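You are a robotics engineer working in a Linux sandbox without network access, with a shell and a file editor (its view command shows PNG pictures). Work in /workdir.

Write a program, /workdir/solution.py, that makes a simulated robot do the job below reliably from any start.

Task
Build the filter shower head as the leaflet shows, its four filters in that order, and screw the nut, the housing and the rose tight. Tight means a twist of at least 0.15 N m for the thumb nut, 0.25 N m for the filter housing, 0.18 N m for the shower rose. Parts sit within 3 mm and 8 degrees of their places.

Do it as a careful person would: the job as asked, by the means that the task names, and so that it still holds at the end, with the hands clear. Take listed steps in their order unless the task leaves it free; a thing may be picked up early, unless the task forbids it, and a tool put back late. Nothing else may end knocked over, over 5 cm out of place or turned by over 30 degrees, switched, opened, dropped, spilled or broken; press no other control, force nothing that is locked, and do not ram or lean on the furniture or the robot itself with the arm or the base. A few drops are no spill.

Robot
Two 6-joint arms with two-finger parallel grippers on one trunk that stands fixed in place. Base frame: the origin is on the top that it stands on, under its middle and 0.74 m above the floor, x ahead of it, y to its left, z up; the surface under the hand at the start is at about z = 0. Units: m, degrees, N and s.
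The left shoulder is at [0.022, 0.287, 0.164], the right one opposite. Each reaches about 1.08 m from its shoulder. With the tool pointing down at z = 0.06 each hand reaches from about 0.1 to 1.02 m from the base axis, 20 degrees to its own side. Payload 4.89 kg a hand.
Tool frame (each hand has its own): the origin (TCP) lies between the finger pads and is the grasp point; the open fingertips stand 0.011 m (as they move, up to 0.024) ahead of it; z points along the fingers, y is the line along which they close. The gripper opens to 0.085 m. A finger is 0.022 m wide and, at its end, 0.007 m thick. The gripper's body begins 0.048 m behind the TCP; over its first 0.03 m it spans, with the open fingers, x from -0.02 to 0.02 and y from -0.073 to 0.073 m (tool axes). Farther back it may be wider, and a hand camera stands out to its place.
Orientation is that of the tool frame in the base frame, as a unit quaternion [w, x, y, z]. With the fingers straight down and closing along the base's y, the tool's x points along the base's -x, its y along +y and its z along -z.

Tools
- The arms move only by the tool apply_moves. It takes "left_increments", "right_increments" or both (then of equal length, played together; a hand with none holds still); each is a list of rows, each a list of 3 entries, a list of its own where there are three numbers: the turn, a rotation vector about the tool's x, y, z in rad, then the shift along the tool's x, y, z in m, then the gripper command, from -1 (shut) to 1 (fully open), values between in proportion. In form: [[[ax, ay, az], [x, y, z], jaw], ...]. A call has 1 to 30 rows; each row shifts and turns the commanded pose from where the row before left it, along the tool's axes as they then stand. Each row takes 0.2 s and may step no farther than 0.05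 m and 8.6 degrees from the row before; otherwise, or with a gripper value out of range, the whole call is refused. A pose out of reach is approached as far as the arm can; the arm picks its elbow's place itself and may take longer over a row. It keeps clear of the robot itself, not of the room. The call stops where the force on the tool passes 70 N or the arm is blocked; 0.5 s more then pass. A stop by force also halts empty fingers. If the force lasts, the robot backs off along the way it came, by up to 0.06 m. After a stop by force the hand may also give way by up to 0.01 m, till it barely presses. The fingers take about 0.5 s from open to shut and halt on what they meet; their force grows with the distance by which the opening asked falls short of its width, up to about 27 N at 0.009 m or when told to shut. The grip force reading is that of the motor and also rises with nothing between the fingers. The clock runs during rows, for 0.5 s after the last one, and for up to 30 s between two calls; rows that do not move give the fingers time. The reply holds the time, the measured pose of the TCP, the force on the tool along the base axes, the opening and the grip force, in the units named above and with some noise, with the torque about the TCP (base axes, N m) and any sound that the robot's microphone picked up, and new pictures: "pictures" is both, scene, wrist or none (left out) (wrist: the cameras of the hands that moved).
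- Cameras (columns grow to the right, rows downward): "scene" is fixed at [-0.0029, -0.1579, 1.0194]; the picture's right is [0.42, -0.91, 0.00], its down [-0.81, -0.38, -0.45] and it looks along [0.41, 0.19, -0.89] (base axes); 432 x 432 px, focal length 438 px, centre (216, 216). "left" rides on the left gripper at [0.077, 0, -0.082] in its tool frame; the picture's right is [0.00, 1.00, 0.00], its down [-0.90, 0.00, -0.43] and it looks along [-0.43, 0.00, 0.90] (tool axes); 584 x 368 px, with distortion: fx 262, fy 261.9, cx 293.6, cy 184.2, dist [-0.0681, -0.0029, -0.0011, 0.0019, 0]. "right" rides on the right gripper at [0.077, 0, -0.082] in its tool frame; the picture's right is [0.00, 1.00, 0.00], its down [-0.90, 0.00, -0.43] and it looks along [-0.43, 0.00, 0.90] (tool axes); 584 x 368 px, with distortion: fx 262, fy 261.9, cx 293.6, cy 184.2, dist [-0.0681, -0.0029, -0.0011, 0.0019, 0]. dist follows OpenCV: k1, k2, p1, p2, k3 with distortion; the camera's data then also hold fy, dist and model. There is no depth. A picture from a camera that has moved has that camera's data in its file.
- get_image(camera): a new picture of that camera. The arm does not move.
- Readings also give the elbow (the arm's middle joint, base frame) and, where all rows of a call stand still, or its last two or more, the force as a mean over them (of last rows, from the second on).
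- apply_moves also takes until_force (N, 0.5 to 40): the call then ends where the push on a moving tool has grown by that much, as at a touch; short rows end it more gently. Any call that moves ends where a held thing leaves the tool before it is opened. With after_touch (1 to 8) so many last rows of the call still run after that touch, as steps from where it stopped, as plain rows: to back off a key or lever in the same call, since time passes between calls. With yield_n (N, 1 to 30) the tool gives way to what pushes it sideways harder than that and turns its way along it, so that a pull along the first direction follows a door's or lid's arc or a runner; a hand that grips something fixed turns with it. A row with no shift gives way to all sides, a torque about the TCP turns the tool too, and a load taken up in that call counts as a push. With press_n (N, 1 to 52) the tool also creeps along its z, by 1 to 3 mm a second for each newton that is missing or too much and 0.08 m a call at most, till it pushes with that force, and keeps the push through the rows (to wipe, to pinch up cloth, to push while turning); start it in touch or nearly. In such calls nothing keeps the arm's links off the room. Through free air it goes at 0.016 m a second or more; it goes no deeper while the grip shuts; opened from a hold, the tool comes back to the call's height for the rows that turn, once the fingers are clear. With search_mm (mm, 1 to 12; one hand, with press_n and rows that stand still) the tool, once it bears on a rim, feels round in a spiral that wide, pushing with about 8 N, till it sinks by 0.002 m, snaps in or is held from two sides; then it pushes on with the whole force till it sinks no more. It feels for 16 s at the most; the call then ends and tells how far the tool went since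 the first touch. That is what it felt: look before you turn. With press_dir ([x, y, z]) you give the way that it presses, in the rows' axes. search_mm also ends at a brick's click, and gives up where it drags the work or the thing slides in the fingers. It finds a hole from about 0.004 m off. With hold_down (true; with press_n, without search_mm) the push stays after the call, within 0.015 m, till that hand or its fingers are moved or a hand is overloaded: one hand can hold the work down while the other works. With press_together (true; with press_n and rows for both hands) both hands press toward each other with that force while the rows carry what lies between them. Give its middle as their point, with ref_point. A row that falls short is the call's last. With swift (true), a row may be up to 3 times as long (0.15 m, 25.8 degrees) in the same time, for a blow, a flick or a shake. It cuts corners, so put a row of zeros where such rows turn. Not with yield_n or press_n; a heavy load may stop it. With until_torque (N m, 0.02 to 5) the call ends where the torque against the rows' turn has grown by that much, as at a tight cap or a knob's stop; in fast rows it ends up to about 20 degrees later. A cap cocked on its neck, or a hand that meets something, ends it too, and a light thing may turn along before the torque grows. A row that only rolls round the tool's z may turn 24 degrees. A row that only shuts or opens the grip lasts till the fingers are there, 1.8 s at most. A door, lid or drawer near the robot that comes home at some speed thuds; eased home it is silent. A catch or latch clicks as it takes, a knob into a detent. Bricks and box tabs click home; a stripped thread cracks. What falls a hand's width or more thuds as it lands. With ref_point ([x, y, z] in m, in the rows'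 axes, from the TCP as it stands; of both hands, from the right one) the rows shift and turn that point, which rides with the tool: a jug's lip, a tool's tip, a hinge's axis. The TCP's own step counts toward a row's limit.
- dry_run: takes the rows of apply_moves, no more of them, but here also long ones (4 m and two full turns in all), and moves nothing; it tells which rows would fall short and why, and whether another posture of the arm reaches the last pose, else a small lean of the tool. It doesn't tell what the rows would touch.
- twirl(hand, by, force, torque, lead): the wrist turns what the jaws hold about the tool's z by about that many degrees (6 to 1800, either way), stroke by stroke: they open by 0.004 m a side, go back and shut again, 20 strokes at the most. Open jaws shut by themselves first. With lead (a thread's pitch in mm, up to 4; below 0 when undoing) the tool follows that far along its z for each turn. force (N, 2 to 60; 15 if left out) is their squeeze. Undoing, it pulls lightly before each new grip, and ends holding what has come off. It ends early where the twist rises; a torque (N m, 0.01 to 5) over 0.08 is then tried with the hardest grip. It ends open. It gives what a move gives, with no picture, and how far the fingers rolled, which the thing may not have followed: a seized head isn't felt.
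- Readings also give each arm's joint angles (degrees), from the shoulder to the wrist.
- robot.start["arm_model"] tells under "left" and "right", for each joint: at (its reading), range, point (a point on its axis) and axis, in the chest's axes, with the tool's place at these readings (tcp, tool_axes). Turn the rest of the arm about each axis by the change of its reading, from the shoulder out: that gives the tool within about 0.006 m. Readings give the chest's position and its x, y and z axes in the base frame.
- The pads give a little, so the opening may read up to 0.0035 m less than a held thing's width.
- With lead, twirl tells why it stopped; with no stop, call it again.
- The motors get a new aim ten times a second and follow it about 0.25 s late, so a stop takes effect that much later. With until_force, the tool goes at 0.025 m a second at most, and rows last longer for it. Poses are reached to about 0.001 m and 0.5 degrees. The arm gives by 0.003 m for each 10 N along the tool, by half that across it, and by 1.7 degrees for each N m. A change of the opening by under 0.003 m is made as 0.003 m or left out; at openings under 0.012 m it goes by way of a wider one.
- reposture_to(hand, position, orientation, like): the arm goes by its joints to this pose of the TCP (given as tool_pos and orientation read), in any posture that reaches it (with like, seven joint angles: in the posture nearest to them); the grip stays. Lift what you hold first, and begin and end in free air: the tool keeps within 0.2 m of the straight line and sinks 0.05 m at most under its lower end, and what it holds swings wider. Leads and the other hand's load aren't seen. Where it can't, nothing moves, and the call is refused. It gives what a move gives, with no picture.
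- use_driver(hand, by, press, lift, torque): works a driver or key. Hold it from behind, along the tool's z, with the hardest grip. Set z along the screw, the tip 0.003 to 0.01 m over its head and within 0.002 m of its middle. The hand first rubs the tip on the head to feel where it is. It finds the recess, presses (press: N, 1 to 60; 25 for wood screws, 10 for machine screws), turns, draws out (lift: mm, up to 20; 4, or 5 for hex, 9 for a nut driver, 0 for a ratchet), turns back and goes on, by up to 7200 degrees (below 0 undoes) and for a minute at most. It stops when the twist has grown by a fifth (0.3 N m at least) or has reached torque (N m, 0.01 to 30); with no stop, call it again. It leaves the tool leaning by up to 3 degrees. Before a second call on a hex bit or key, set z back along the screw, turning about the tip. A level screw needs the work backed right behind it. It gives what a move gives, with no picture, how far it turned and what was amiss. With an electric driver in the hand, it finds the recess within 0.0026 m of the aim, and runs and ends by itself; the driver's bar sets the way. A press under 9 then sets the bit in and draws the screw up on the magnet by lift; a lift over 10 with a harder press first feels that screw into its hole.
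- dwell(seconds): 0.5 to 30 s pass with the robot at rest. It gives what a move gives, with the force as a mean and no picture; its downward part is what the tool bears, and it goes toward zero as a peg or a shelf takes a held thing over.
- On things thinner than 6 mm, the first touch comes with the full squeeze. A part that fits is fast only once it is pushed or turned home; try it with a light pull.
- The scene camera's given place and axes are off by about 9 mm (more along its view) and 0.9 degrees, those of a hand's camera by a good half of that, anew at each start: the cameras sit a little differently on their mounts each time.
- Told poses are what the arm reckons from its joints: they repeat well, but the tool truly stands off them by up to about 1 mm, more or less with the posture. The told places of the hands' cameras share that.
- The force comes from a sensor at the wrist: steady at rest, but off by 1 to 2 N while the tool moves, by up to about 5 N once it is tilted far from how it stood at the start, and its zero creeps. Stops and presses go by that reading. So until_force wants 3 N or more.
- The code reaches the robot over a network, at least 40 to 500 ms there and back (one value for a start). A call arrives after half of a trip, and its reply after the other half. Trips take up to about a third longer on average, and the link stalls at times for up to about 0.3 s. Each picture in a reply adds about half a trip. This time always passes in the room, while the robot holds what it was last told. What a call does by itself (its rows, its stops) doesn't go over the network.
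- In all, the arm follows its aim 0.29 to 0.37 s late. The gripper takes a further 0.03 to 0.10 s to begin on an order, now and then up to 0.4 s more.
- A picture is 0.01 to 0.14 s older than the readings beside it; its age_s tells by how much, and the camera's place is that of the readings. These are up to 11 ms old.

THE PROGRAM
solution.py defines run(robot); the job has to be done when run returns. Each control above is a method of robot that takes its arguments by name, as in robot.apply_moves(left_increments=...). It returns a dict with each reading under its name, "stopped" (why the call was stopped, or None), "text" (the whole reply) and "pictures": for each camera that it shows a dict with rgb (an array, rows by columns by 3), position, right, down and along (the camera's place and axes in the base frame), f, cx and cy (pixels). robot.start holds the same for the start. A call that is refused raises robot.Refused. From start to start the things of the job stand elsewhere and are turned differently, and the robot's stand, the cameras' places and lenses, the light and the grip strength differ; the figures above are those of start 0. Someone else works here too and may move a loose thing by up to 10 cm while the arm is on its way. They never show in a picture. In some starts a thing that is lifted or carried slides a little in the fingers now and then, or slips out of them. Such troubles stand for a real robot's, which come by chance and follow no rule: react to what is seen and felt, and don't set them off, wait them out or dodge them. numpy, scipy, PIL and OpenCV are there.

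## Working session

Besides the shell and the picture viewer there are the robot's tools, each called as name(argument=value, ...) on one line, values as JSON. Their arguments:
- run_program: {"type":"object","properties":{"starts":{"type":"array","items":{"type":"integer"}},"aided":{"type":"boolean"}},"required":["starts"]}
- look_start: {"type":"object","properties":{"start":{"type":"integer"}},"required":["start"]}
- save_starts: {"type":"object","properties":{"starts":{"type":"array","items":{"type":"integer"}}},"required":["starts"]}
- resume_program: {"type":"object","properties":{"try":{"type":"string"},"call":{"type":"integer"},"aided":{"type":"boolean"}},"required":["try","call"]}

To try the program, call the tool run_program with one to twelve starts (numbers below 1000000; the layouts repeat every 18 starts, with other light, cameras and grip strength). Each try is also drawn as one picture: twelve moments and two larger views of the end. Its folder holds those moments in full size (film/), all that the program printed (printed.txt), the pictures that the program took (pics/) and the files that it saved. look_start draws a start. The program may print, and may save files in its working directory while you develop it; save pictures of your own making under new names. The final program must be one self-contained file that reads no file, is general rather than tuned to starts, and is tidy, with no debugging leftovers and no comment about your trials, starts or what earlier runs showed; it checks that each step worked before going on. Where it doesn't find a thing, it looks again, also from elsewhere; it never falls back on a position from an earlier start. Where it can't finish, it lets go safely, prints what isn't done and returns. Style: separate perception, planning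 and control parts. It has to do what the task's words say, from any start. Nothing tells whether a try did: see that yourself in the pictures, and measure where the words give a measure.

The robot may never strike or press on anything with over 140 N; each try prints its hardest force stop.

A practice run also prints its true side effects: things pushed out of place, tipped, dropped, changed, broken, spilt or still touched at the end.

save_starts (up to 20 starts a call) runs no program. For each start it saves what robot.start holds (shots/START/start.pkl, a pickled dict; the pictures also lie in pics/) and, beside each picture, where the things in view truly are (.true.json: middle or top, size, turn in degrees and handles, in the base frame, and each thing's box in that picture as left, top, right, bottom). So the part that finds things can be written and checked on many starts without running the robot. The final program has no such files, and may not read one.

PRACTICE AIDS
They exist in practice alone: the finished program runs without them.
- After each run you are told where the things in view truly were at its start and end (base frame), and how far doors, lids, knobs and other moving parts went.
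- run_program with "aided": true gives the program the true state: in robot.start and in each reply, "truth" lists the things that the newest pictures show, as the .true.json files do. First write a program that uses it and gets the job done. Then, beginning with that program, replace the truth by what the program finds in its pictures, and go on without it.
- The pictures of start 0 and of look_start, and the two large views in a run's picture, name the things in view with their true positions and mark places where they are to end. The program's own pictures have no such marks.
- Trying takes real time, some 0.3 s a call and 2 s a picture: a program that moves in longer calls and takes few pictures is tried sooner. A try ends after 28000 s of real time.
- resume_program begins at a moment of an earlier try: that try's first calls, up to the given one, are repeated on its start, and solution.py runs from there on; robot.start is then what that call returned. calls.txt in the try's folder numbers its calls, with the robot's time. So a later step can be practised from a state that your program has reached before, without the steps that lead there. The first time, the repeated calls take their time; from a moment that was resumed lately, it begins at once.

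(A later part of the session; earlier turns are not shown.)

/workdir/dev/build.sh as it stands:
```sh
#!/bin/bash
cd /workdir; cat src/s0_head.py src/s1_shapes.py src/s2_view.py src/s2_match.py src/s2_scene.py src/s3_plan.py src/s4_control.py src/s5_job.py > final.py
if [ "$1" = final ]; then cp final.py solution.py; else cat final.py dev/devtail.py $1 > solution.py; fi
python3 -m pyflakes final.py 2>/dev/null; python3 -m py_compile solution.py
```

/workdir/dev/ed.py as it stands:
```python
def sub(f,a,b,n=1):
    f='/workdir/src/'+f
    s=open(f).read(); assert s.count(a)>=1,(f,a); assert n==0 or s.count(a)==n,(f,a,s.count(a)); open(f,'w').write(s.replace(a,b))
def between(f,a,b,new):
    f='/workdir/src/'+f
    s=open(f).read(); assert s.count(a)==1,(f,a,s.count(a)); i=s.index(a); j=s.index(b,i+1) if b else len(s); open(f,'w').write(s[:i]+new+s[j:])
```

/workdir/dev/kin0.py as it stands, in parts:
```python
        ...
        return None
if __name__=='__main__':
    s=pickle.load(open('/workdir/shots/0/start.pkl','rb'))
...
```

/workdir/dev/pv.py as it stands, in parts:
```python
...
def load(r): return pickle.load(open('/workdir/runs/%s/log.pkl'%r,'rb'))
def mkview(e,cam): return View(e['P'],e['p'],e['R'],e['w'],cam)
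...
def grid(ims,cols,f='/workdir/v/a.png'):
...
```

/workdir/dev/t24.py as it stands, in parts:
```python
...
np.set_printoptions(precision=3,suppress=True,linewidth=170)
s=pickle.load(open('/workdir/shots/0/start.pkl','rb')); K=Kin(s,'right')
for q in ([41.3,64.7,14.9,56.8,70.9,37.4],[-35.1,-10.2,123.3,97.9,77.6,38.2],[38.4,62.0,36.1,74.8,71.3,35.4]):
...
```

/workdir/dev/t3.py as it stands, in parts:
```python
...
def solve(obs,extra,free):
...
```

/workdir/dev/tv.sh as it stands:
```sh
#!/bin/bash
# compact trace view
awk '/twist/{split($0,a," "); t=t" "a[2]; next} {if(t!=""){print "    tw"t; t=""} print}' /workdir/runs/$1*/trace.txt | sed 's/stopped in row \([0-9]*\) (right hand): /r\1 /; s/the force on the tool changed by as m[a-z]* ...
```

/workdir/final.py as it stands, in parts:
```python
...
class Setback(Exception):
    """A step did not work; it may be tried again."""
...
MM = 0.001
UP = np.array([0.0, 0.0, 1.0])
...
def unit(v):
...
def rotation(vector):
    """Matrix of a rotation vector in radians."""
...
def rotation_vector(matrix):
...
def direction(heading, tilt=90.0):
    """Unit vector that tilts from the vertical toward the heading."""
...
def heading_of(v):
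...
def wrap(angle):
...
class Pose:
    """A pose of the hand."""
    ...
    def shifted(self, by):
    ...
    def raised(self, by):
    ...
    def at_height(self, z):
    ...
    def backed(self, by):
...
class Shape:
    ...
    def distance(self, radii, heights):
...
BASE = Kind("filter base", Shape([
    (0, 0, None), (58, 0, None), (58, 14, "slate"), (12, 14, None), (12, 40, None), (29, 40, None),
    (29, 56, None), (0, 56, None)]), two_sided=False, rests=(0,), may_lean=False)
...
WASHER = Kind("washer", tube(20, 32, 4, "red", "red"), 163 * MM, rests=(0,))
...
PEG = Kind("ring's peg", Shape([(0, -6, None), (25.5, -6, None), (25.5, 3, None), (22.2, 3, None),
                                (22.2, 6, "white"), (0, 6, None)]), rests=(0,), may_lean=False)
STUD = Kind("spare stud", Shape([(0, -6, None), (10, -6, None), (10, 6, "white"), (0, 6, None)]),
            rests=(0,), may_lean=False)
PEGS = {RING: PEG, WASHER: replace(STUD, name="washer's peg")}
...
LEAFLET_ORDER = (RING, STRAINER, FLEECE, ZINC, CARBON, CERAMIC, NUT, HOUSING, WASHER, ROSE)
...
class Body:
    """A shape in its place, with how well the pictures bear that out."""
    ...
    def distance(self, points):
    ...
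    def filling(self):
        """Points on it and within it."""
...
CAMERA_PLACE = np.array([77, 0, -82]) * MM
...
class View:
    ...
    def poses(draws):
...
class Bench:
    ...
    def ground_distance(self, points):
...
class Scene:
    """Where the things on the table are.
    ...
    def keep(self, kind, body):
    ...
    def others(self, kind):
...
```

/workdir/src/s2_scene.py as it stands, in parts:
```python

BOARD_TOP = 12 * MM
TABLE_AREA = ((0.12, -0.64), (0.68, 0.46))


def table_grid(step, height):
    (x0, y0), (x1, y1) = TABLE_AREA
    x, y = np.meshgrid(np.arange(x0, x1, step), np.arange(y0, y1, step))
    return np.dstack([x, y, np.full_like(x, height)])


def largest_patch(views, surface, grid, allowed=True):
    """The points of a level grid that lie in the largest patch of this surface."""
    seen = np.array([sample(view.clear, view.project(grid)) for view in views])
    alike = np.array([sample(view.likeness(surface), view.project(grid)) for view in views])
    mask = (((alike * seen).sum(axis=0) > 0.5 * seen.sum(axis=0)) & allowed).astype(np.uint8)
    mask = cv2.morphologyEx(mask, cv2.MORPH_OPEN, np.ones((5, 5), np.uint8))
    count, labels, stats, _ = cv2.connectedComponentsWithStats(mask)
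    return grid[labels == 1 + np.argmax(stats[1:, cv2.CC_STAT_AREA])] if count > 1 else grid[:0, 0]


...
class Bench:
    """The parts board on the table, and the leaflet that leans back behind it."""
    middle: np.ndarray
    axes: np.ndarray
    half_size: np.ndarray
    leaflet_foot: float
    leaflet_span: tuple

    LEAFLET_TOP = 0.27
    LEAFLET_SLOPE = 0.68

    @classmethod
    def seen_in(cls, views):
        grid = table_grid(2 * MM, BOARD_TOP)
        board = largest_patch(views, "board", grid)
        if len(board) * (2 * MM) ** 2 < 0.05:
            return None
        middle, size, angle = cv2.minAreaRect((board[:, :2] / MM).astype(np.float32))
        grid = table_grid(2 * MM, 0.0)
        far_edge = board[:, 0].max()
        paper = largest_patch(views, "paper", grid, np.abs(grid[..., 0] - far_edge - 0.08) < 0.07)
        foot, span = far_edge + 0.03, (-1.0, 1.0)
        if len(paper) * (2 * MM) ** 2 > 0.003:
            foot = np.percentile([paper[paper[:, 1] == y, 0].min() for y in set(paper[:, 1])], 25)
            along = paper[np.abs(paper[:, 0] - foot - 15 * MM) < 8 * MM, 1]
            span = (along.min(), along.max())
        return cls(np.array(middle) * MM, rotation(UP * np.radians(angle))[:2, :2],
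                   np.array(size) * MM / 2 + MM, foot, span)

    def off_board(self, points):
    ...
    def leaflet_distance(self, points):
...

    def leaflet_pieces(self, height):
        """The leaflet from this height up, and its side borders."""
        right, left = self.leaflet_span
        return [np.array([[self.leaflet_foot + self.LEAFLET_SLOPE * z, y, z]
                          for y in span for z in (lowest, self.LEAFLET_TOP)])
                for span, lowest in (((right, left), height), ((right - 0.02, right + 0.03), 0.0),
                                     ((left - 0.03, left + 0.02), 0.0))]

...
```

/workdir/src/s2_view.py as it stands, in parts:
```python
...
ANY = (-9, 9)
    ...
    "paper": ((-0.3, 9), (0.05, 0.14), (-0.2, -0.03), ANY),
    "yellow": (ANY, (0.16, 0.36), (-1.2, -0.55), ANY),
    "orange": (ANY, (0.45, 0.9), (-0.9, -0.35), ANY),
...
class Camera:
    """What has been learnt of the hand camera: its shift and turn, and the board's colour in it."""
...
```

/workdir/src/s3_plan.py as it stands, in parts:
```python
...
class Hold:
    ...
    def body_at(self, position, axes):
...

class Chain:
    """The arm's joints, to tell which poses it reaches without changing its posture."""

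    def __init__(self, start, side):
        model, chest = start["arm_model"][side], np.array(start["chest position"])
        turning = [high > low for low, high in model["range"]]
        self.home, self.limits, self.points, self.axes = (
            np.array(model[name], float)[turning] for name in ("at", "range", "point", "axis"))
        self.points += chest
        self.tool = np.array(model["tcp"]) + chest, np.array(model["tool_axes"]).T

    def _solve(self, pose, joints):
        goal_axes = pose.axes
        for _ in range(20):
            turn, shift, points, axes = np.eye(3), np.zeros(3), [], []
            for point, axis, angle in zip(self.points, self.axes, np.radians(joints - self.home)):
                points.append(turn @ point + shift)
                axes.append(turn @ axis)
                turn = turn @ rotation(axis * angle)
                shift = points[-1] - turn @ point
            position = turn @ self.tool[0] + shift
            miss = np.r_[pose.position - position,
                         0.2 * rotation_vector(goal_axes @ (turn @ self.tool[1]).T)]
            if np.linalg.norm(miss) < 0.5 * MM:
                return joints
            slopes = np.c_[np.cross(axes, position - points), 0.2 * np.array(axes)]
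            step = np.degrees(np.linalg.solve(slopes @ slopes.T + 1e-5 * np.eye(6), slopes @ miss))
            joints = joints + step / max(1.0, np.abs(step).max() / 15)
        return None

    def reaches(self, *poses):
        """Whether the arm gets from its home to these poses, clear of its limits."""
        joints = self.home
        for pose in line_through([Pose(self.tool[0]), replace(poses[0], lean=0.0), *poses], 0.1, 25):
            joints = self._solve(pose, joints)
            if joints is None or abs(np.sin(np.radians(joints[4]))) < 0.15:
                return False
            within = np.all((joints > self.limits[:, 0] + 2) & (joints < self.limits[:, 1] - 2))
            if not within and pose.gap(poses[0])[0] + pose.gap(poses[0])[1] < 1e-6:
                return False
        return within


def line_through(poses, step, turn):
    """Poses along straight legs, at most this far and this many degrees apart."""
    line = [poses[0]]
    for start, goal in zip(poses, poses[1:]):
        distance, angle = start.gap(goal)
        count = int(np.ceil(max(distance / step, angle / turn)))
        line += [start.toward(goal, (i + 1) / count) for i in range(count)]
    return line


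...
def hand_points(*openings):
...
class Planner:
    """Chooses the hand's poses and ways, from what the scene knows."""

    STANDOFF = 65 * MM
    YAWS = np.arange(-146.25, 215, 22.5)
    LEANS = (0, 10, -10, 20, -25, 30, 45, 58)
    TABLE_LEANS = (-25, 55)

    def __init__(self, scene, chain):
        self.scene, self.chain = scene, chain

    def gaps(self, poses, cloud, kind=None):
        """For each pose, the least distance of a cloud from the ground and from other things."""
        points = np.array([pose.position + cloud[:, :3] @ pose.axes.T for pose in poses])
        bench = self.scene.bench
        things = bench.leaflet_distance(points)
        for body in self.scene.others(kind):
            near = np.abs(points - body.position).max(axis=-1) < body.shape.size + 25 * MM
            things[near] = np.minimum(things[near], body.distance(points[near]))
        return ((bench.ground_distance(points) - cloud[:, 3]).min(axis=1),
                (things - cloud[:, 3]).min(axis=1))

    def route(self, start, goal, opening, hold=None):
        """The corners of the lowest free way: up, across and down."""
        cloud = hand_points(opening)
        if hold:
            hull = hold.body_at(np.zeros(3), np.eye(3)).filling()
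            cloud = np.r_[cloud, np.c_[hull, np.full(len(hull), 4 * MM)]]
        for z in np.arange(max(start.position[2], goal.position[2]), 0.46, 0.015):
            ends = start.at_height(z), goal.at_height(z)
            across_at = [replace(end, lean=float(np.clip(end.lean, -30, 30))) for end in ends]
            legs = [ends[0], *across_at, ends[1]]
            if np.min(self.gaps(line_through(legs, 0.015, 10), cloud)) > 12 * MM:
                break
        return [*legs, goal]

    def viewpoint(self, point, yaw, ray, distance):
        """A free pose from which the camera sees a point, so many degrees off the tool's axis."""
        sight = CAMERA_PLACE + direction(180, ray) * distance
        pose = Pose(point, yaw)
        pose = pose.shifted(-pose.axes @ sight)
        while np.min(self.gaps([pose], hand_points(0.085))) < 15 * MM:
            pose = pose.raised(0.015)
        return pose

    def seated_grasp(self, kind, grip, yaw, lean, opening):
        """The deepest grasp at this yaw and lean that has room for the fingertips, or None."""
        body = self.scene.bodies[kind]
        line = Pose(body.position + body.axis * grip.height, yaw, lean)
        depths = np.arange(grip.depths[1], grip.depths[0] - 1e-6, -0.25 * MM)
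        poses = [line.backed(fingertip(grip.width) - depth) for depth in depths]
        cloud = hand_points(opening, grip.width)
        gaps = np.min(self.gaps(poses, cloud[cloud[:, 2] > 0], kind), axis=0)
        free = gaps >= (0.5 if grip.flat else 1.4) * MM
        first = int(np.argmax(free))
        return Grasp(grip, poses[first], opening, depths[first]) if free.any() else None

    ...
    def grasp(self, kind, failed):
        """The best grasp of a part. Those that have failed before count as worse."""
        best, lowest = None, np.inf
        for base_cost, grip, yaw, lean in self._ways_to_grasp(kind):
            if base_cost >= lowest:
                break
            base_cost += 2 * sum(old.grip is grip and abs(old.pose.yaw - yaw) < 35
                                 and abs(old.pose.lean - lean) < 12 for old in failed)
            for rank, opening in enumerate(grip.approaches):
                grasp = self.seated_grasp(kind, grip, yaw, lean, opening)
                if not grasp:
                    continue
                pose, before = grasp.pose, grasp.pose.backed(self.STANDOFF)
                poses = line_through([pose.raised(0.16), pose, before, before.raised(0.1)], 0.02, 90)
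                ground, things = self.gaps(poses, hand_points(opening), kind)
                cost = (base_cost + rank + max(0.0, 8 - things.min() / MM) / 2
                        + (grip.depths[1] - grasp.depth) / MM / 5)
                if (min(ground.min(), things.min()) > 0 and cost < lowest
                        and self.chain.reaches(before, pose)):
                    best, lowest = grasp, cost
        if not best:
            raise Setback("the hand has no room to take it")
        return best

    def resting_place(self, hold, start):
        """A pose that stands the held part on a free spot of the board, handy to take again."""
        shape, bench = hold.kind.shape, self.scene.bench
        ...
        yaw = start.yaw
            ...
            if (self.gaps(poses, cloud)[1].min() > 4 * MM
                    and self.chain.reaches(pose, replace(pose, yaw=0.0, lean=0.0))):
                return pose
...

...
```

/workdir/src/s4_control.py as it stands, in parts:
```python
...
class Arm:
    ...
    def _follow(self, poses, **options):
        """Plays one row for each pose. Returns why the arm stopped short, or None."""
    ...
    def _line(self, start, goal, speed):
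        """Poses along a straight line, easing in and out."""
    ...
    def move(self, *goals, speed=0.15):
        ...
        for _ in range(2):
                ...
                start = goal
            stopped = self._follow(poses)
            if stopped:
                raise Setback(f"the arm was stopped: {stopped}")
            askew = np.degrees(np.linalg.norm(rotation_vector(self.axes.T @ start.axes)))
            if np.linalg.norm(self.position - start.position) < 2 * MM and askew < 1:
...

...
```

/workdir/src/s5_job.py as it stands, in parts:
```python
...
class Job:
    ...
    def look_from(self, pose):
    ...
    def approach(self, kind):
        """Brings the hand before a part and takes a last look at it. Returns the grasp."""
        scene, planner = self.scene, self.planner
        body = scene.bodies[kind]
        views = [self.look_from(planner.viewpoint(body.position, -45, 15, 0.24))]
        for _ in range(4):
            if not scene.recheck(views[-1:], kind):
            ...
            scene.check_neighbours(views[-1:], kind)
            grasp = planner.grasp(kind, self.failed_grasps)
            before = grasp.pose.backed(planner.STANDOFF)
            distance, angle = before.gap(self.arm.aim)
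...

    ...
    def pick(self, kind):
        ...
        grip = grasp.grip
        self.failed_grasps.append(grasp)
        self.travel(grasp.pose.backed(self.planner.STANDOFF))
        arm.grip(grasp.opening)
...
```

View /workdir/start0/pics/000_scene.png

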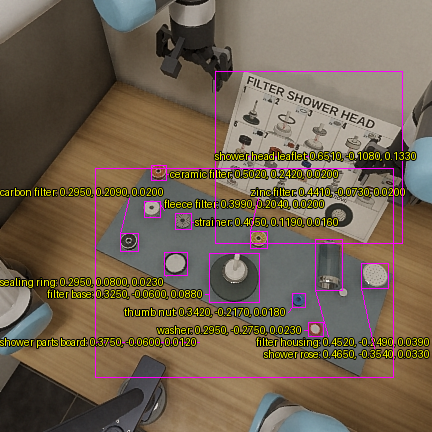

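```bash
cd /workdir && ls runs/035_start278 runs/035_start273; ls runs | tail -8; ls shots | head -50; python3 - <<'E'
import pickle
s=pickle.load(open('shots/0/start.pkl','rb'))
m=s['arm_model']['right']
for k,v in m.items(): print(k,v)
E
```

```text
runs/035_start273:
calls.txt
film
film.png
log.pkl
pics
printed.txt
solution.py
trace.txt

runs/035_start278:
calls.txt
film
film.png
log.pkl
pics
printed.txt
solution.py
trace.txt
035_start273
035_start277
035_start278
035_start279
035_start283
036_start283
037_start273
038_start278
0
1
10
11
12
13
14
15
16
17
2
3
4
5
6
7
8
9
at [2.12, -7.44, 0.0, 97.65, 90.18, 89.98, 2.15]
range [[-170.0, 170.0], [-95.0, 112.0], [0.0, 0.0], [2.0, 164.0], [-66.0, 273.0], [-170.0, 170.0], [-175.0, 175.0]]
point [[0.06, -0.42, 0.0], [0.0549, -0.2821, 0.0], [0.0549, -0.2821, 0.0], [0.0047, -0.415, 0.4215], [0.3965, -0.4005, 0.42], [0.3918, -0.2736, 0.42], [0.4916, -0.2699, 0.32]]
axis [[0.0, 0.0, 1.0], [-0.037, 0.9993, 0.0], [0.0, 0.0, 0.0], [-0.037, 0.9993, 0.0], [0.037, -0.9993, 0.0], [-0.9993, -0.037, 0.0005], [-0.0005, 0.0003, -1.0]]
slides [False, False, False, False, False, False, False]
tcp [0.4916, -0.2699, 0.1779]
tool_axes [[-1.0, 0.0006, 0.0005], [0.0006, 1.0, 0.0003], [-0.0005, 0.0003, -1.0]]
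```

```bash
cd /workdir && cp -r src /tmp/src_before_walls && python3 - <<'E'
exec(open('dev/ed.py').read())
sub('s2_view.py','''    "yellow":''','''    "wood": (ANY, (0.24, 0.42), (-0.65, -0.32), ANY),
    "yellow":''')
between('s2_scene.py','BOARD_TOP = 12','def largest_patch','''BOARD_TOP = 12 * MM
WORK_AREA = ((0.12, -0.64), (0.68, 0.46))
WHOLE_WIDTH = ((0.15, -0.8), (0.6, 0.8))


def table_grid(step, height, area=WORK_AREA):
    (x0, y0), (x1, y1) = area
    x, y = np.meshgrid(np.arange(x0, x1, step), np.arange(y0, y1, step))
    return np.dstack([x, y, np.full_like(x, height)])


''')
sub('s2_scene.py','''    """The parts board on the table, and the leaflet that leans back behind it."""''','''    """The parts board on the table, the walls round it, and the leaflet that leans on the back one."""''')
sub('s2_scene.py','''    leaflet_span: tuple

''','''    leaflet_span: tuple
    side_walls: tuple

''')
sub('s2_scene.py','''        return cls(np.array(middle) * MM, rotation(UP * np.radians(angle))[:2, :2],
                   np.array(size) * MM / 2 + MM, foot, span)
''','''        grid = table_grid(4 * MM, 0.0, WHOLE_WIDTH)
        walls = []
        for sign in (-1, 1):
            end = (board[:, 1] * sign).max()
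            wood = largest_patch(views, "wood", grid, grid[..., 1] * sign > end)[:, 1] * sign
            walls.append(sign * max(np.percentile(np.r_[wood, end], 99), end + 0.12))
        return cls(np.array(middle) * MM, rotation(UP * np.radians(angle))[:2, :2],
                   np.array(size) * MM / 2 + MM, foot, span, tuple(walls))
''')
sub('s2_scene.py','''    def leaflet_pieces(self''','''    def room_distance(self, points):
        """Distance from the walls and the leaflet."""
        x, y, _ = np.moveaxis(points, -1, 0)
        back_wall = self.leaflet_foot + self.LEAFLET_SLOPE * self.LEAFLET_TOP
        return np.min([self.leaflet_distance(points), back_wall - x, y - self.side_walls[0],
                       self.side_walls[1] - y], axis=0)

    def leaflet_pieces(self''')
E
cat > dev/t27.py <<'E'
exec(open('/workdir/dev/pv.py').read())
import os
rs=[r for r in sorted(os.listdir('/workdir/runs')) if r[:3] in ('020','021','024','031','032','035') and os.path.exists('/workdir/runs/%s/log.pkl'%r)]
for r in rs:
    try:
        L=load(r); cam=Camera(); mkview(L[1],cam); cam.mount=L[-1].get('mount',np.zeros(6))
        V=[mkview(L[i],cam) for i in range(3)]; B=Bench.seen_in(V)
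        print(r,B.middle*1000,B.half_size*1000,(np.array(B.side_walls)-B.middle[1])*1000,'back',round((B.leaflet_foot+0.68*0.27-B.middle[0])*1000),np.array(B.leaflet_span)*1000)
    except Exception as e: print(r,e)
E
python3 dev/t27.py
```

```text
020_start111 [373. -65.] [126. 334.] [-575.  581.] back 345 [-274.  152.]
021_start109 [375. -62.] [337. 128.] [-582.  586.] back 357 [-184.  246.]
021_start110 [320.  -8.] [129. 339.] [-584.  588.] back 358 [-214.  232.]
021_start112 [368. -56.] [129. 339.] [-588.  588.] back 360 [-210.  212.]
021_start116 [372. -60.] [125. 331.] [-576.  580.] back 352 [-326.  106.]
021_start117 [322.42 -63.1 ] [339.76 129.96] [-588.9  587.1] back 361 [-346.   92.]
021_start121 [327. -62.] [329. 124.] [-574.  578.] back 355 [-168.  162.]
021_start125 [373.19 -61.03] [336.02 127.34] [-582.97  581.03] back 358 [-254.  172.]
024_start111 list index out of range
024_start129 list index out of range
024_start147 list index out of range
024_start165 list index out of range
024_start183 list index out of range
024_start201 list index out of range
024_start219 list index out of range
024_start237 list index out of range
031_start126 [374. -60.] [127. 337.] [-584.  588.] back 368 [-336.  100.]
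032_start252 [376. -60.] [127. 337.] [-584.  584.] back 368 [-336.  108.]
032_start253 [374. -60.] [337. 127.] [-584.  588.] back 356 [-182.  256.]
032_start256 [376. -60.] [337. 127.] [-584.  588.] back 360 [-214.  208.]
032_start257 [374. -60.] [127. 337.] [-584.  584.] back 368 [-300.  138.]
032_start258 [375. -60.] [337. 128.] [-584.  588.] back 339 [-318.  118.]
035_start272 [325. -10.] [128. 337.] [-582.  586.] back 359 [-200.  238.]
035_start273 [374. -60.] [127. 337.] [-584.  584.] back 348 [-266.  156.]
035_start277 [374. -60.] [127. 337.] [-584.  584.] back 356 [-272.  150.]
035_start278 [374. -61.] [340. 127.] [-579.  589.] back 356 [-334.  110.]
035_start279 [325. -58.] [337. 128.] [-582.  586.] back 361 [-338.   94.]
035_start283 [324. -58.] [337. 127.] [-582.  586.] back 360 [-278.  160.]
```

```bash
cd /workdir && python3 - <<'E'
exec(open('dev/ed.py').read())
between('s3_plan.py','class Chain:','def line_through','''class Chain:
    """The arm's joints, to tell where its links go while it keeps its posture."""

    def __init__(self, start, side):
        model, chest = start["arm_model"][side], np.array(start["chest position"])
        turning = [high > low for low, high in model["range"]]
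        self.home, self.limits, self.points, self.axes = (
            np.array(model[name], float)[turning] for name in ("at", "range", "point", "axis"))
        self.points += chest
        self.tool = np.array(model["tcp"]) + chest, np.array(model["tool_axes"]).T

    def _solve(self, pose, joints):
        """The joint angles for a pose and the joints' places then, or None twice."""
        goal_axes = pose.axes
        for _ in range(20):
            turn, shift, points, axes = np.eye(3), np.zeros(3), [], []
            for point, axis, angle in zip(self.points, self.axes, np.radians(joints - self.home)):
                points.append(turn @ point + shift)
                axes.append(turn @ axis)
                turn = turn @ rotation(axis * angle)
                shift = points[-1] - turn @ point
            position = turn @ self.tool[0] + shift
            miss = np.r_[pose.position - position,
                         0.2 * rotation_vector(goal_axes @ (turn @ self.tool[1]).T)]
            if np.linalg.norm(miss) < 0.5 * MM:
                if abs(np.sin(np.radians(joints[4]))) < 0.15:
                    break
                return joints, points
            slopes = np.c_[np.cross(axes, position - points), 0.2 * np.array(axes)]
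            step = np.degrees(np.linalg.solve(slopes @ slopes.T + 1e-5 * np.eye(6), slopes @ miss))
            joints = joints + step / max(1.0, np.abs(step).max() / 15)
        return None, None

    @staticmethod
    def _balls(pose, points):
        """The elbow, the forearm and the wrist as rows of x, y, z and a radius."""
        elbow, *wrist = points[2:5] + [pose.backed(0.242).position, pose.position]
        rows = [[*elbow, 0.07]] + [[*point, 0.045] for point in np.linspace(elbow, wrist[0], 9)]
        for joint, onward in zip(wrist, wrist[1:]):
            rows += [[*(joint + unit(onward - joint) * along), 0.05] for along in (-0.03, 0.03, 0.08)]
        return rows

    def sweep(self, poses):
        """Balls round the links on the way through these poses. None if the arm can't go there."""
        joints, balls = self.home, []
        lead_in = line_through([Pose(self.tool[0]), replace(poses[0], lean=0.0), poses[0]], 0.1, 25)
        for index, pose in enumerate(lead_in[:-1] + line_through(poses, 0.05, 12)):
            joints, points = self._solve(pose, joints)
            if joints is None:
                return None
            if index >= len(lead_in) - 1:
                if np.any((joints < self.limits[:, 0] + 2) | (joints > self.limits[:, 1] - 2)):
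                    return None
                balls += self._balls(pose, points)
        return np.array(balls)


''')
sub('s3_plan.py','''    STANDOFF = 65 * MM
''','''    STANDOFF = 65 * MM
    ARM_MARGIN = 15 * MM
''')
between('s3_plan.py','    def gaps(self, poses','    def seated_grasp','''    def gaps(self, poses, cloud, kind=None):
        """For each pose, the least distance of a cloud from the ground and from other things."""
        points = np.array([pose.position + cloud[:, :3] @ pose.axes.T for pose in poses])
        bench = self.scene.bench
        things = bench.room_distance(points)
        for body in self.scene.others(kind):
            near = np.abs(points - body.position).max(axis=-1) < body.shape.size + 25 * MM
            things[near] = np.minimum(things[near], body.distance(points[near]))
        return ((bench.ground_distance(points) - cloud[:, 3]).min(axis=1),
                (things - cloud[:, 3]).min(axis=1))

    def arm_gap(self, *poses):
        """How near the links come to anything on this way. Below all else if it is out of reach."""
        balls, bench = self.chain.sweep(poses), self.scene.bench
        if balls is None:
            return -1.0
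        distances = [body.distance(balls[:, :3]) for body in self.scene.bodies.values()]
        distances += [bench.room_distance(balls[:, :3]), bench.ground_distance(balls[:, :3])]
        return float((np.array(distances) - balls[:, 3]).min())

    def route(self, start, goal, opening, hold=None):
        """The corners of a low, free way: up, across and down."""
        cloud = hand_points(opening)
        if hold:
            hull = hold.body_at(np.zeros(3), np.eye(3)).filling()
            cloud = np.r_[cloud, np.c_[hull, np.full(len(hull), 4 * MM)]]

        def crossing(z, most_lean, by_the_middle):
            ends = start.at_height(z), goal.at_height(z)
            turns = [replace(end, lean=float(np.clip(end.lean, -most_lean, most_lean))) for end in ends]
            corners = [ends[0], *turns, ends[1]]
            if by_the_middle:
                middle = np.r_[self.scene.bench.middle - [0.05, 0], z]
                corners = [ends[0], *(replace(pose, position=middle) for pose in corners), ends[1]]
            return corners

        best, widest = None, -np.inf
        for manner in ((30, False), (0, False), (0, True)):
            for z in np.arange(max(start.position[2], goal.position[2]), 0.6, 0.015):
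                corners = crossing(z, *manner)
                hand_gap = np.min(self.gaps(line_through(corners, 0.015, 10), cloud))
                if hand_gap > 12 * MM or z > 0.33:
                    break
            gap = min(hand_gap, self.arm_gap(start, *corners, goal))
            if gap > widest + 2 * MM:
                best, widest = corners, gap
            if gap > 12 * MM:
                break
        return [*best, goal]

    def viewpoint(self, point, yaw, ray, distance):
        """A free pose from which the camera sees a point, so many degrees off the tool's axis."""
        sight = CAMERA_PLACE + direction(180, ray) * distance
        pose = Pose(point, yaw)
        pose = pose.shifted(-pose.axes @ sight)
        for _ in range(20):
            inward = unit(np.r_[self.scene.bench.middle - pose.position[:2], 0])
            if np.min(self.gaps([pose], hand_points(0.085))) < 15 * MM:
                pose = pose.shifted(UP * 15 * MM + inward * 4 * MM)
            elif self.arm_gap(pose) < 2 * self.ARM_MARGIN:
                pose = pose.shifted(inward * 20 * MM)
            else:
                break
        return pose

''')
sub('s3_plan.py','''                        and self.chain.reaches(before, pose)):''','''                        and self.arm_gap(before.raised(0.1), before, pose) > self.ARM_MARGIN):''')
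sub('s3_plan.py','''                    and self.chain.reaches(pose, replace(pose, yaw=0.0, lean=0.0))):''','''                    and min(self.arm_gap(*poses[::3]), self.arm_gap(Pose(pose.position))) > self.ARM_MARGIN):''')
sub('s5_job.py','''        body = scene.bodies[kind]
        views = [self.look_from(planner.viewpoint(body.position, -45, 15, 0.24))]
''','''        failed = self.failed_grasps
        views = [self.look_from(planner.viewpoint(scene.bodies[kind].position, -45, 15, 0.24))]
''')
sub('s5_job.py','''            grasp = planner.grasp(kind, self.failed_grasps)
''','''            grasp = planner.grasp(kind, failed)
            self.failed_grasps = [*failed, grasp]
''')
sub('s5_job.py','''        self.failed_grasps.append(grasp)
''','')
sub('s5_job.py','''        """Brings the hand before a part and takes a last look at it. Returns the grasp."""''','''        """Brings the hand before a part and takes a last look at it.

        Returns the grasp, which counts as failed until it has proved to hold.
        """''')
sub('s4_control.py','''            stopped = self._follow(poses)
            if stopped:
                raise Setback(f"the arm was stopped: {stopped}")
''','''            way = [self.aim, *poses]
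            stopped = self._follow(poses)
            if stopped:
                here = np.argmin([np.dot(pose.gap(self.aim), (1, 0.004)) for pose in way])
                self._follow(self._line(self.aim, way[max(here - 2, 0)], 0.05))
                raise Setback(f"the arm was stopped: {stopped}")
''')
E
dev/build.sh
cat > dev/t28.py <<'E'
# link gaps at logged poses and for the blocked ones
exec(open('/workdir/dev/pv.py').read())
exec(open('/workdir/src/s3_plan.py').read())
import os
st=pickle.load(open('/workdir/shots/0/start.pkl','rb'))
def pose_of(p,axes,near=30):
    yaw=near+wrap(heading_of(axes[:,1])-90-near); lean=np.degrees(np.arctan2(-axes[:,2]@direction(yaw),-axes[2,2])); return Pose(np.array(p),yaw,float(lean))
K2={k.name:k for k in LEAFLET_ORDER+(BASE,STUD,PEG,PEGS[WASHER])}
def setup(L,i):
    sc=Scene(); cam=sc.camera; mkview(L[1],cam); cam.mount=L[-1]['mount']
    sc.bench=Bench.seen_in([mkview(L[j],cam) for j in range(3)])
    put(sc,L[i]); return sc,Planner(sc,Chain(st,'right'))
def put(sc,e):
    sc.built=[K2[n] for n in e['built']]; sc.bodies={}
    for n,(p,a,m) in e['bodies'].items(): sc.keep(K2[n],Body(K2[n].shape,p,a,m))
if __name__=='__main__':
  for r in [r for r in sorted(os.listdir('/workdir/runs')) if r[:3] in ('032','035') and os.path.exists('/workdir/runs/%s/log.pkl'%r)]:
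    L=load(r); sc,pl=setup(L,0); out=[]; t0=time.time()
    for i,e in enumerate(L):
        put(sc,e); po=pose_of(e['p'],e['R']); g=pl.arm_gap(po)
        if g<0.035: out.append('L%d %s y%.0f l%.0f g%.0f'%(i,e['tag'][:8],po.yaw,po.lean,g*1000))
    print(r,len(L),'%.0f ms'%((time.time()-t0)/len(L)*1000),out)
E
python3 dev/t28.py
```

```text
032_start252 97 5 ms []
032_start253 69 3 ms []
032_start256 73 4 ms []
032_start257 73 3 ms []
032_start258 94 4 ms []
035_start272 68 6 ms []
035_start273 137 4 ms []
035_start277 78 3 ms []
035_start278 89 3 ms ['L46 approach y-4 l30 g-13', 'L52 approach y176 l-25 g11', 'L53 approach y-2 l30 g-13', 'L54 approach y180 l-25 g10', 'L55 pick y180 l-25 g34']
035_start279 98 3 ms ['L40 approach y0 l20 g24', 'L42 approach y0 l20 g24']
035_start283 54 3 ms []
```

```bash
cd /workdir && dev/tv.sh 035_start279 200 | sed -n 1,200p | grep -v '^    tw' | cut -c1-200 | head -120; cat runs/035_start279/printed.txt
```

```text
get_ready #0 t0
 mount [-0.2 -4.1 -3.0 -7.8 0.2 -3.0] 
  filter base [274.5 -58.8 12.0] t0 m0.42  
  thumb nut [243.7 -163.0 17.5] t0 m0.44  
  washer [245.0 -273.7 23.0] t0 m0.76  
  washer's peg [245.0 -273.7 18.0] t0 m0.00  
  ceramic filter [410.0 165.9 20.0] t0 m0.48  
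  zinc filter [308.7 -203.5 20.0] t0 m0.47  
  carbon filter [358.1 249.9 20.0] t0 m0.43  
  sealing ring [245.3 81.0 23.0] t0 m0.60  
  ring's peg [245.3 81.0 18.0] t0 m0.00  
  fleece filter [467.1 236.0 16.0] t24 m0.70  
  strainer [307.7 150.8 16.0] t0 m0.65  
  spare stud [354.2 -303.3 18.0] t0 m0.52  
  shower rose [393.1 -309.7 33.0] t0 m0.52  
  filter housing [393.7 -175.4 39.3] t90 m0.40 
pick #21 t53 sealing ring
  approach L12 [244.6 81.6 23.0] t0 m0.55 T[245.0 80.0 23.0] t0 grip1 yaw-34 lean0 open65 depth9.5
put_down #44 t125
    stop#46 {'until_force': 3} r8 touch [319.3 60.2 31.9] [0.4, 0.0, 0.5] [0.0, 0.07, 0.01]
pick #48 t136 sealing ring
  approach L15 [268.5 74.9 21.0] t16 m0.69 T[269.0 74.0 22.0] t16 grip1 yaw-12 lean20 open65 depth4.0
put_down #68 t186
    stop#70 {'until_force': 3} r8 touch [320.9 60.0 32.5] [-0.2, 0.4, 0.9] [-0.03, -0.01, 0.0]
pick #72 t195 sealing ring
  approach L17 [267.7 76.3 21.3] t16 m0.70 T[268.0 75.0 22.0] t16 grip1 yaw170 lean0 open65 depth7.7
put_down #92 t241
    stop#94 {'until_force': 3} r8 touch [316.7 60.2 34.3] [0.3, -1.2, 0.4] [0.18, 0.08, 0.05]
pick #96 t251 sealing ring
  approach L19 [319.2 61.2 14.0] t0 m0.76 T[320.0 60.0 14.0] t0 grip0 yaw-11 lean0 open16 depth0.8
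    stop#108 {'until_force': 4} r11 touch [319.2 61.7 36.5] [0.6, -0.5, 0.5] [0.07, 0.08, 0.02]
  hold L20 [0.6 1.5 22.5] lean-0.1 side-0.0 m0.28 T[-0.9 -0.0 22.1] t1 w30.4 g0.1
put_on #111 t286
  hold L21 [0.8 1.3 22.5] lean-0.1 side-0.0 m0.24 T[-0.5 0.4 22.0] t1 w30.4 g0.0
  base [274.7 -58.7 12.0] t0 m0.62 T[275.0 -60.0 88.0] t0
  lower True below entry 71.2 over seat 24.8 [ 0.6 -0.1  0.4]
  inspect L22 [274.1 -58.4 70.0] t0 m0.61 T[275.0 -61.0 70.0] t0 base [275.6 -59.9 12.0] t0 m0.37 T[275.0 -60.0 88.0] t0
pick #125 t317 strainer
  approach L24 [308.0 151.1 16.0] t0 m0.67 T[308.0 150.0 16.0] t0 grip0 yaw-11 lean0 open52 depth2.5
  hold L25 [-0.6 1.3 21.5] lean0.3 side0.0 m0.59 T[-0.8 0.1 21.2] t0 w38.5 g21.1
put_on #141 t352
  hold L26 [0.3 1.2 21.5] lean0.3 side-0.0 m0.44 T[-0.7 0.2 21.5] t0 w38.5 g21.4
  base [274.8 -58.7 12.0] t0 m0.54 T[275.0 -60.0 88.0] t0
  lower True below entry 72.7 over seat 11.3 [0.4 0.1 0.5]
  inspect L27 [274.9 -59.6 83.5] t0 m0.30 T[275.0 -60.0 84.0] t0 base [275.6 -60.2 12.0] t0 m0.39 T[275.0 -60.0 88.0] t0
pick #155 t384 fleece filter
    stop#159 {} r10 the arm was blocked; the commanded pos [507.5 239.5 167.1] [-0.2, 1.5, -0.7] [-0.21, 0.03, 0.11] {'the right forearm leant on something, up to 111 N': '', 'hardest press of base, t
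  !! pick #159 the arm was stopped: r10 the arm was blocked; the commanded pose is now the measured one
survey #159 t394 fleece filter
    stop#160 {} r1 the arm was blocked (forearm on somethi [507.1 240.4 167.2] [0.3, 1.4, -0.9] [-0.21, 0.09, 0.11] {'the right forearm leant on something, up to 20 N': '', 'hardest press of base, tru
  inspect L32 None T[468.0 235.0 15.0] t24 base [275.7 -59.5 12.0] t0 m0.35 T[275.0 -60.0 88.0] t0
  found [467.0 235.9 16.5] t25 m0.70 T[468.0 235.0 15.0] t24
pick #170 t420 fleece filter
    stop#174 {} r10 the arm was blocked; the commanded pos [494.3 239.2 167.5] [-0.3, 0.9, -0.6] [-0.14, 0.01, 0.1] {'the right forearm leant on something, up to 101 N': '', 'hardest press of base, tr
  !! pick #174 the arm was stopped: r10 the arm was blocked; the commanded pose is now the measured one
survey #174 t431 fleece filter
  !! survey #177 the arm did not reach its aim
survey #177 t439 fleece filter
  inspect L37 None T[468.0 235.0 15.0] t24 base [275.7 -59.6 12.0] t0 m0.35 T[275.0 -60.0 88.0] t0
  found [467.0 236.2 16.2] t25 m0.70 T[468.0 235.0 15.0] t24
pick #188 t461 fleece filter
  approach L42 [467.5 236.2 14.9] t24 m0.70 T[468.0 235.0 15.0] t24 grip0 yaw0 lean20 open52 depth7.8
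  hold L43 [0.3 1.1 15.4] lean-3.7 side-0.0 m0.45 T[0.7 -0.1 15.3] t24 w39.2 g25.3
put_on #211 t504
  hold L44 [1.5 1.2 15.4] lean-3.7 side-0.0 m0.57 T[0.7 0.5 15.1] t4 w39.2 g25.4
  base [274.8 -58.9 12.0] t0 m0.51 T[275.0 -60.0 88.0] t0
    stop#220 {'until_force': 5} r23 touch [274.2 -59.9 129.8] [1.1, -0.9, -0.3] [0.12, 0.08, 0.0] {'hardest press of base, trunk or arm so far': '40 N'}
    stop#221 {'press_n': 5, 'search_mm': 3} r2 it sank and bears again, or is held fro [274.6 -60.5 115.9] [0.7, -1.2, 1.0] [0.17, 0.15, 0.03] {'the right tool went since the first touch': [0.0005, -0
  lower True below entry 71.6 over seat 4.4 [ 0.7 -1.2  1. ]
  inspect L45 [275.2 -59.9 94.4] t0 m0.40 T[275.0 -60.0 96.0] t0 base [275.2 -59.9 12.0] t0 m0.38 T[275.0 -60.0 88.0] t0
pick #226 t543 zinc filter
  approach L47 [308.9 -203.7 20.0] t0 m0.61 T[309.0 -205.0 20.0] t0 grip0 yaw11 lean0 open52 depth6.5
  hold L48 [0.5 1.3 15.6] lean0.2 side-0.0 m0.53 T[1.1 -0.2 15.3] t0 w38.8 g21.2
put_on #239 t570
  hold L49 [3.3 0.8 15.6] lean0.2 side-0.0 m0.55 T[0.8 0.3 19.2] t0 w38.5 g21.4
  base [274.8 -58.9 12.0] t0 m0.49 T[275.0 -60.0 88.0] t0
    stop#247 {'until_force': 3} r5 touch [277.3 -61.6 190.1] [-0.4, 0.1, -0.1] [0.05, 0.06, 0.0] {'hardest press of base, trunk or arm so far': '40 N'}
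    stop#248 {'press_n': 5, 'search_mm': 3}  [275.5 -60.6 130.7] [-1.7, -2.0, 8.1] [0.02, 0.02, 0.03] {'the right tool went since the first touch': [-0.0012, 0.0008, -0.0584], 'hardest press of base, 
  lower True below entry 56.9 over seat 3.1 [-1.7 -2.   8.1]
  inspect L50 [275.3 -59.3 111.3] t0 m0.37 T[275.0 -60.0 112.0] t0 base [275.1 -60.4 12.0] t0 m0.44 T[275.0 -60.0 88.0] t0
pick #254 t606 carbon filter
  approach L52 [357.9 250.3 20.0] t0 m0.63 T[358.0 249.0 20.0] t0 grip0 yaw-11 lean0 open52 depth6.5
  hold L53 [-0.1 0.9 15.6] lean-0.2 side0.0 m0.52 T[-0.1 0.1 15.3] t0 w39.9 g25.3
put_on #270 t638
  hold L54 [0.3 1.1 15.6] lean-0.2 side0.0 m0.51 T[0.3 0.2 15.0] t0 w39.9 g25.6
  base [275.0 -58.9 12.0] t0 m0.47 T[275.0 -60.0 88.0] t0
  lower True below entry 41.5 over seat 2.5 [ 0.5 -0.1  0.6]
  inspect L55 [275.3 -58.9 127.0] t0 m0.30 T[275.0 -60.0 128.0] t0 base [275.0 -60.4 12.0] t0 m0.42 T[275.0 -60.0 88.0] t0
pick #284 t669 ceramic filter
  approach L57 [409.8 166.2 20.0] t0 m0.67 T[410.0 165.0 20.0] t0 grip0 yaw-11 lean0 open52 depth6.5
  hold L58 [-0.3 1.4 16.7] lean-0.3 side-0.0 m0.58 T[-0.0 -0.0 16.2] t1 w38.8 g22.0
put_on #300 t700
    stop#301 {} r6 the held thing left the tool; the comma [409.2 166.0 193.2] [0.3, 0.0, 0.2] [-0.02, 0.07, -0.01] {'heard': 'thud', 'hardest press of base, trunk or arm so far': '40 N'}
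    SOUND#301 heard: thud
  !! put_on #301 it left the fingers
survey #301 t703 ceramic filter
  inspect L62 None T[410.0 167.0 20.0] t0 base [275.4 -60.0 12.0] t0 m0.39 T[275.0 -60.0 88.0] t0
  found [409.8 168.1 20.0] t0 m0.47 T[410.0 167.0 20.0] t0
pick #311 t728 ceramic filter
  approach L64 [409.9 167.9 20.0] t0 m0.66 T[410.0 167.0 20.0] t0 grip0 yaw-11 lean0 open52 depth6.5
  hold L65 [-0.9 1.3 16.2] lean0.1 side0.0 m0.62 T[-0.6 -0.4 16.2] t0 w39.5 g25.2
put_on #325 t757
  hold L66 [0.0 1.2 16.2] lean0.1 side0.0 m0.59 T[-0.1 0.0 15.9] t0 w39.5 g25.8
  base [274.8 -58.7 12.0] t0 m0.48 T[275.0 -60.0 88.0] t0
  lower True below entry 26.2 over seat 1.8 [0.1 0.4 0.5]
  inspect L67 [274.8 -59.3 143.3] t0 m0.48 T[275.0 -60.0 144.0] t0 base [275.0 -60.5 12.0] t0 m0.38 T[275.0 -60.0 88.0] t0
pick #339 t786 thumb nut
  approach L69 [243.7 -163.0 17.5] t0 m0.69 T[244.0 -164.0 18.0] t0 grip0 yaw-11 lean0 open42 depth3.0
  hold L70 [-0.3 1.4 21.4] lean0.1 side0.0 m0.54 T[-0.2 0.3 21.5] t0 w27.6 g25.7
put_on #353 t814
  hold L71 [-0.1 1.3 21.4] lean0.1 side0.0 m0.52 T[-0.4 0.1 21.2] t0 w27.6 g25.3
  base [275.1 -58.9 12.0] t0 m0.51 T[275.0 -60.0 88.0] t0
    stop#359 {'until_force': 3} r10 touch [274.4 -60.0 187.9] [0.5, 0.2, 1.4] [0.0, 0.0, 0.06] {'hardest press of base, trunk or arm so far': '40 N'}
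  lower True below entry 3.0 over seat 9.0 [0.5 0.2 1.4]
  inspect L72 [275.3 -59.8 165.4] t0 m0.65 T[275.0 -60.0 166.0] t0 base [275.0 -60.0 12.0] t0 m0.38 T[275.0 -60.0 88.0] t0
screw_down #364 t834 thumb nut
    stop#423 {'until_torque': 0.075} r30 torque [274.6 -60.2 177.9] [-0.2, -0.6, 0.3] [0.02, 0.02, -0.04] {'hardest press of base, trunk or arm so far': '40 N'}
  inspect L73 [275.6 -59.6 156.3] t0 m0.62 T[275.0 -60.0 157.0] t0 base [274.8 -60.3 12.0] t0 m0.36 T[275.0 -60.0 88.0] t0
pick #443 t1050 filter housing
  approach L75 [396.0 -189.5 39.3] t90 m0.35 T[396.0 -190.0 39.0] t90 grip0 yaw184 lean0 open80 depth14.0
fleece filter: the arm was stopped: stopped in row 10 (right hand): the arm was blocked; the commanded pose is now the measured one
fleece filter: the arm was stopped: stopped in row 10 (right hand): the arm was blocked; the commanded pose is now the measured one
fleece filter: the arm did not reach its aim
ceramic filter: it left the fingers
filter housing: it left the fingers
The shower head is built and tight.
calls 661 pics 98 t1546 cpu76
```

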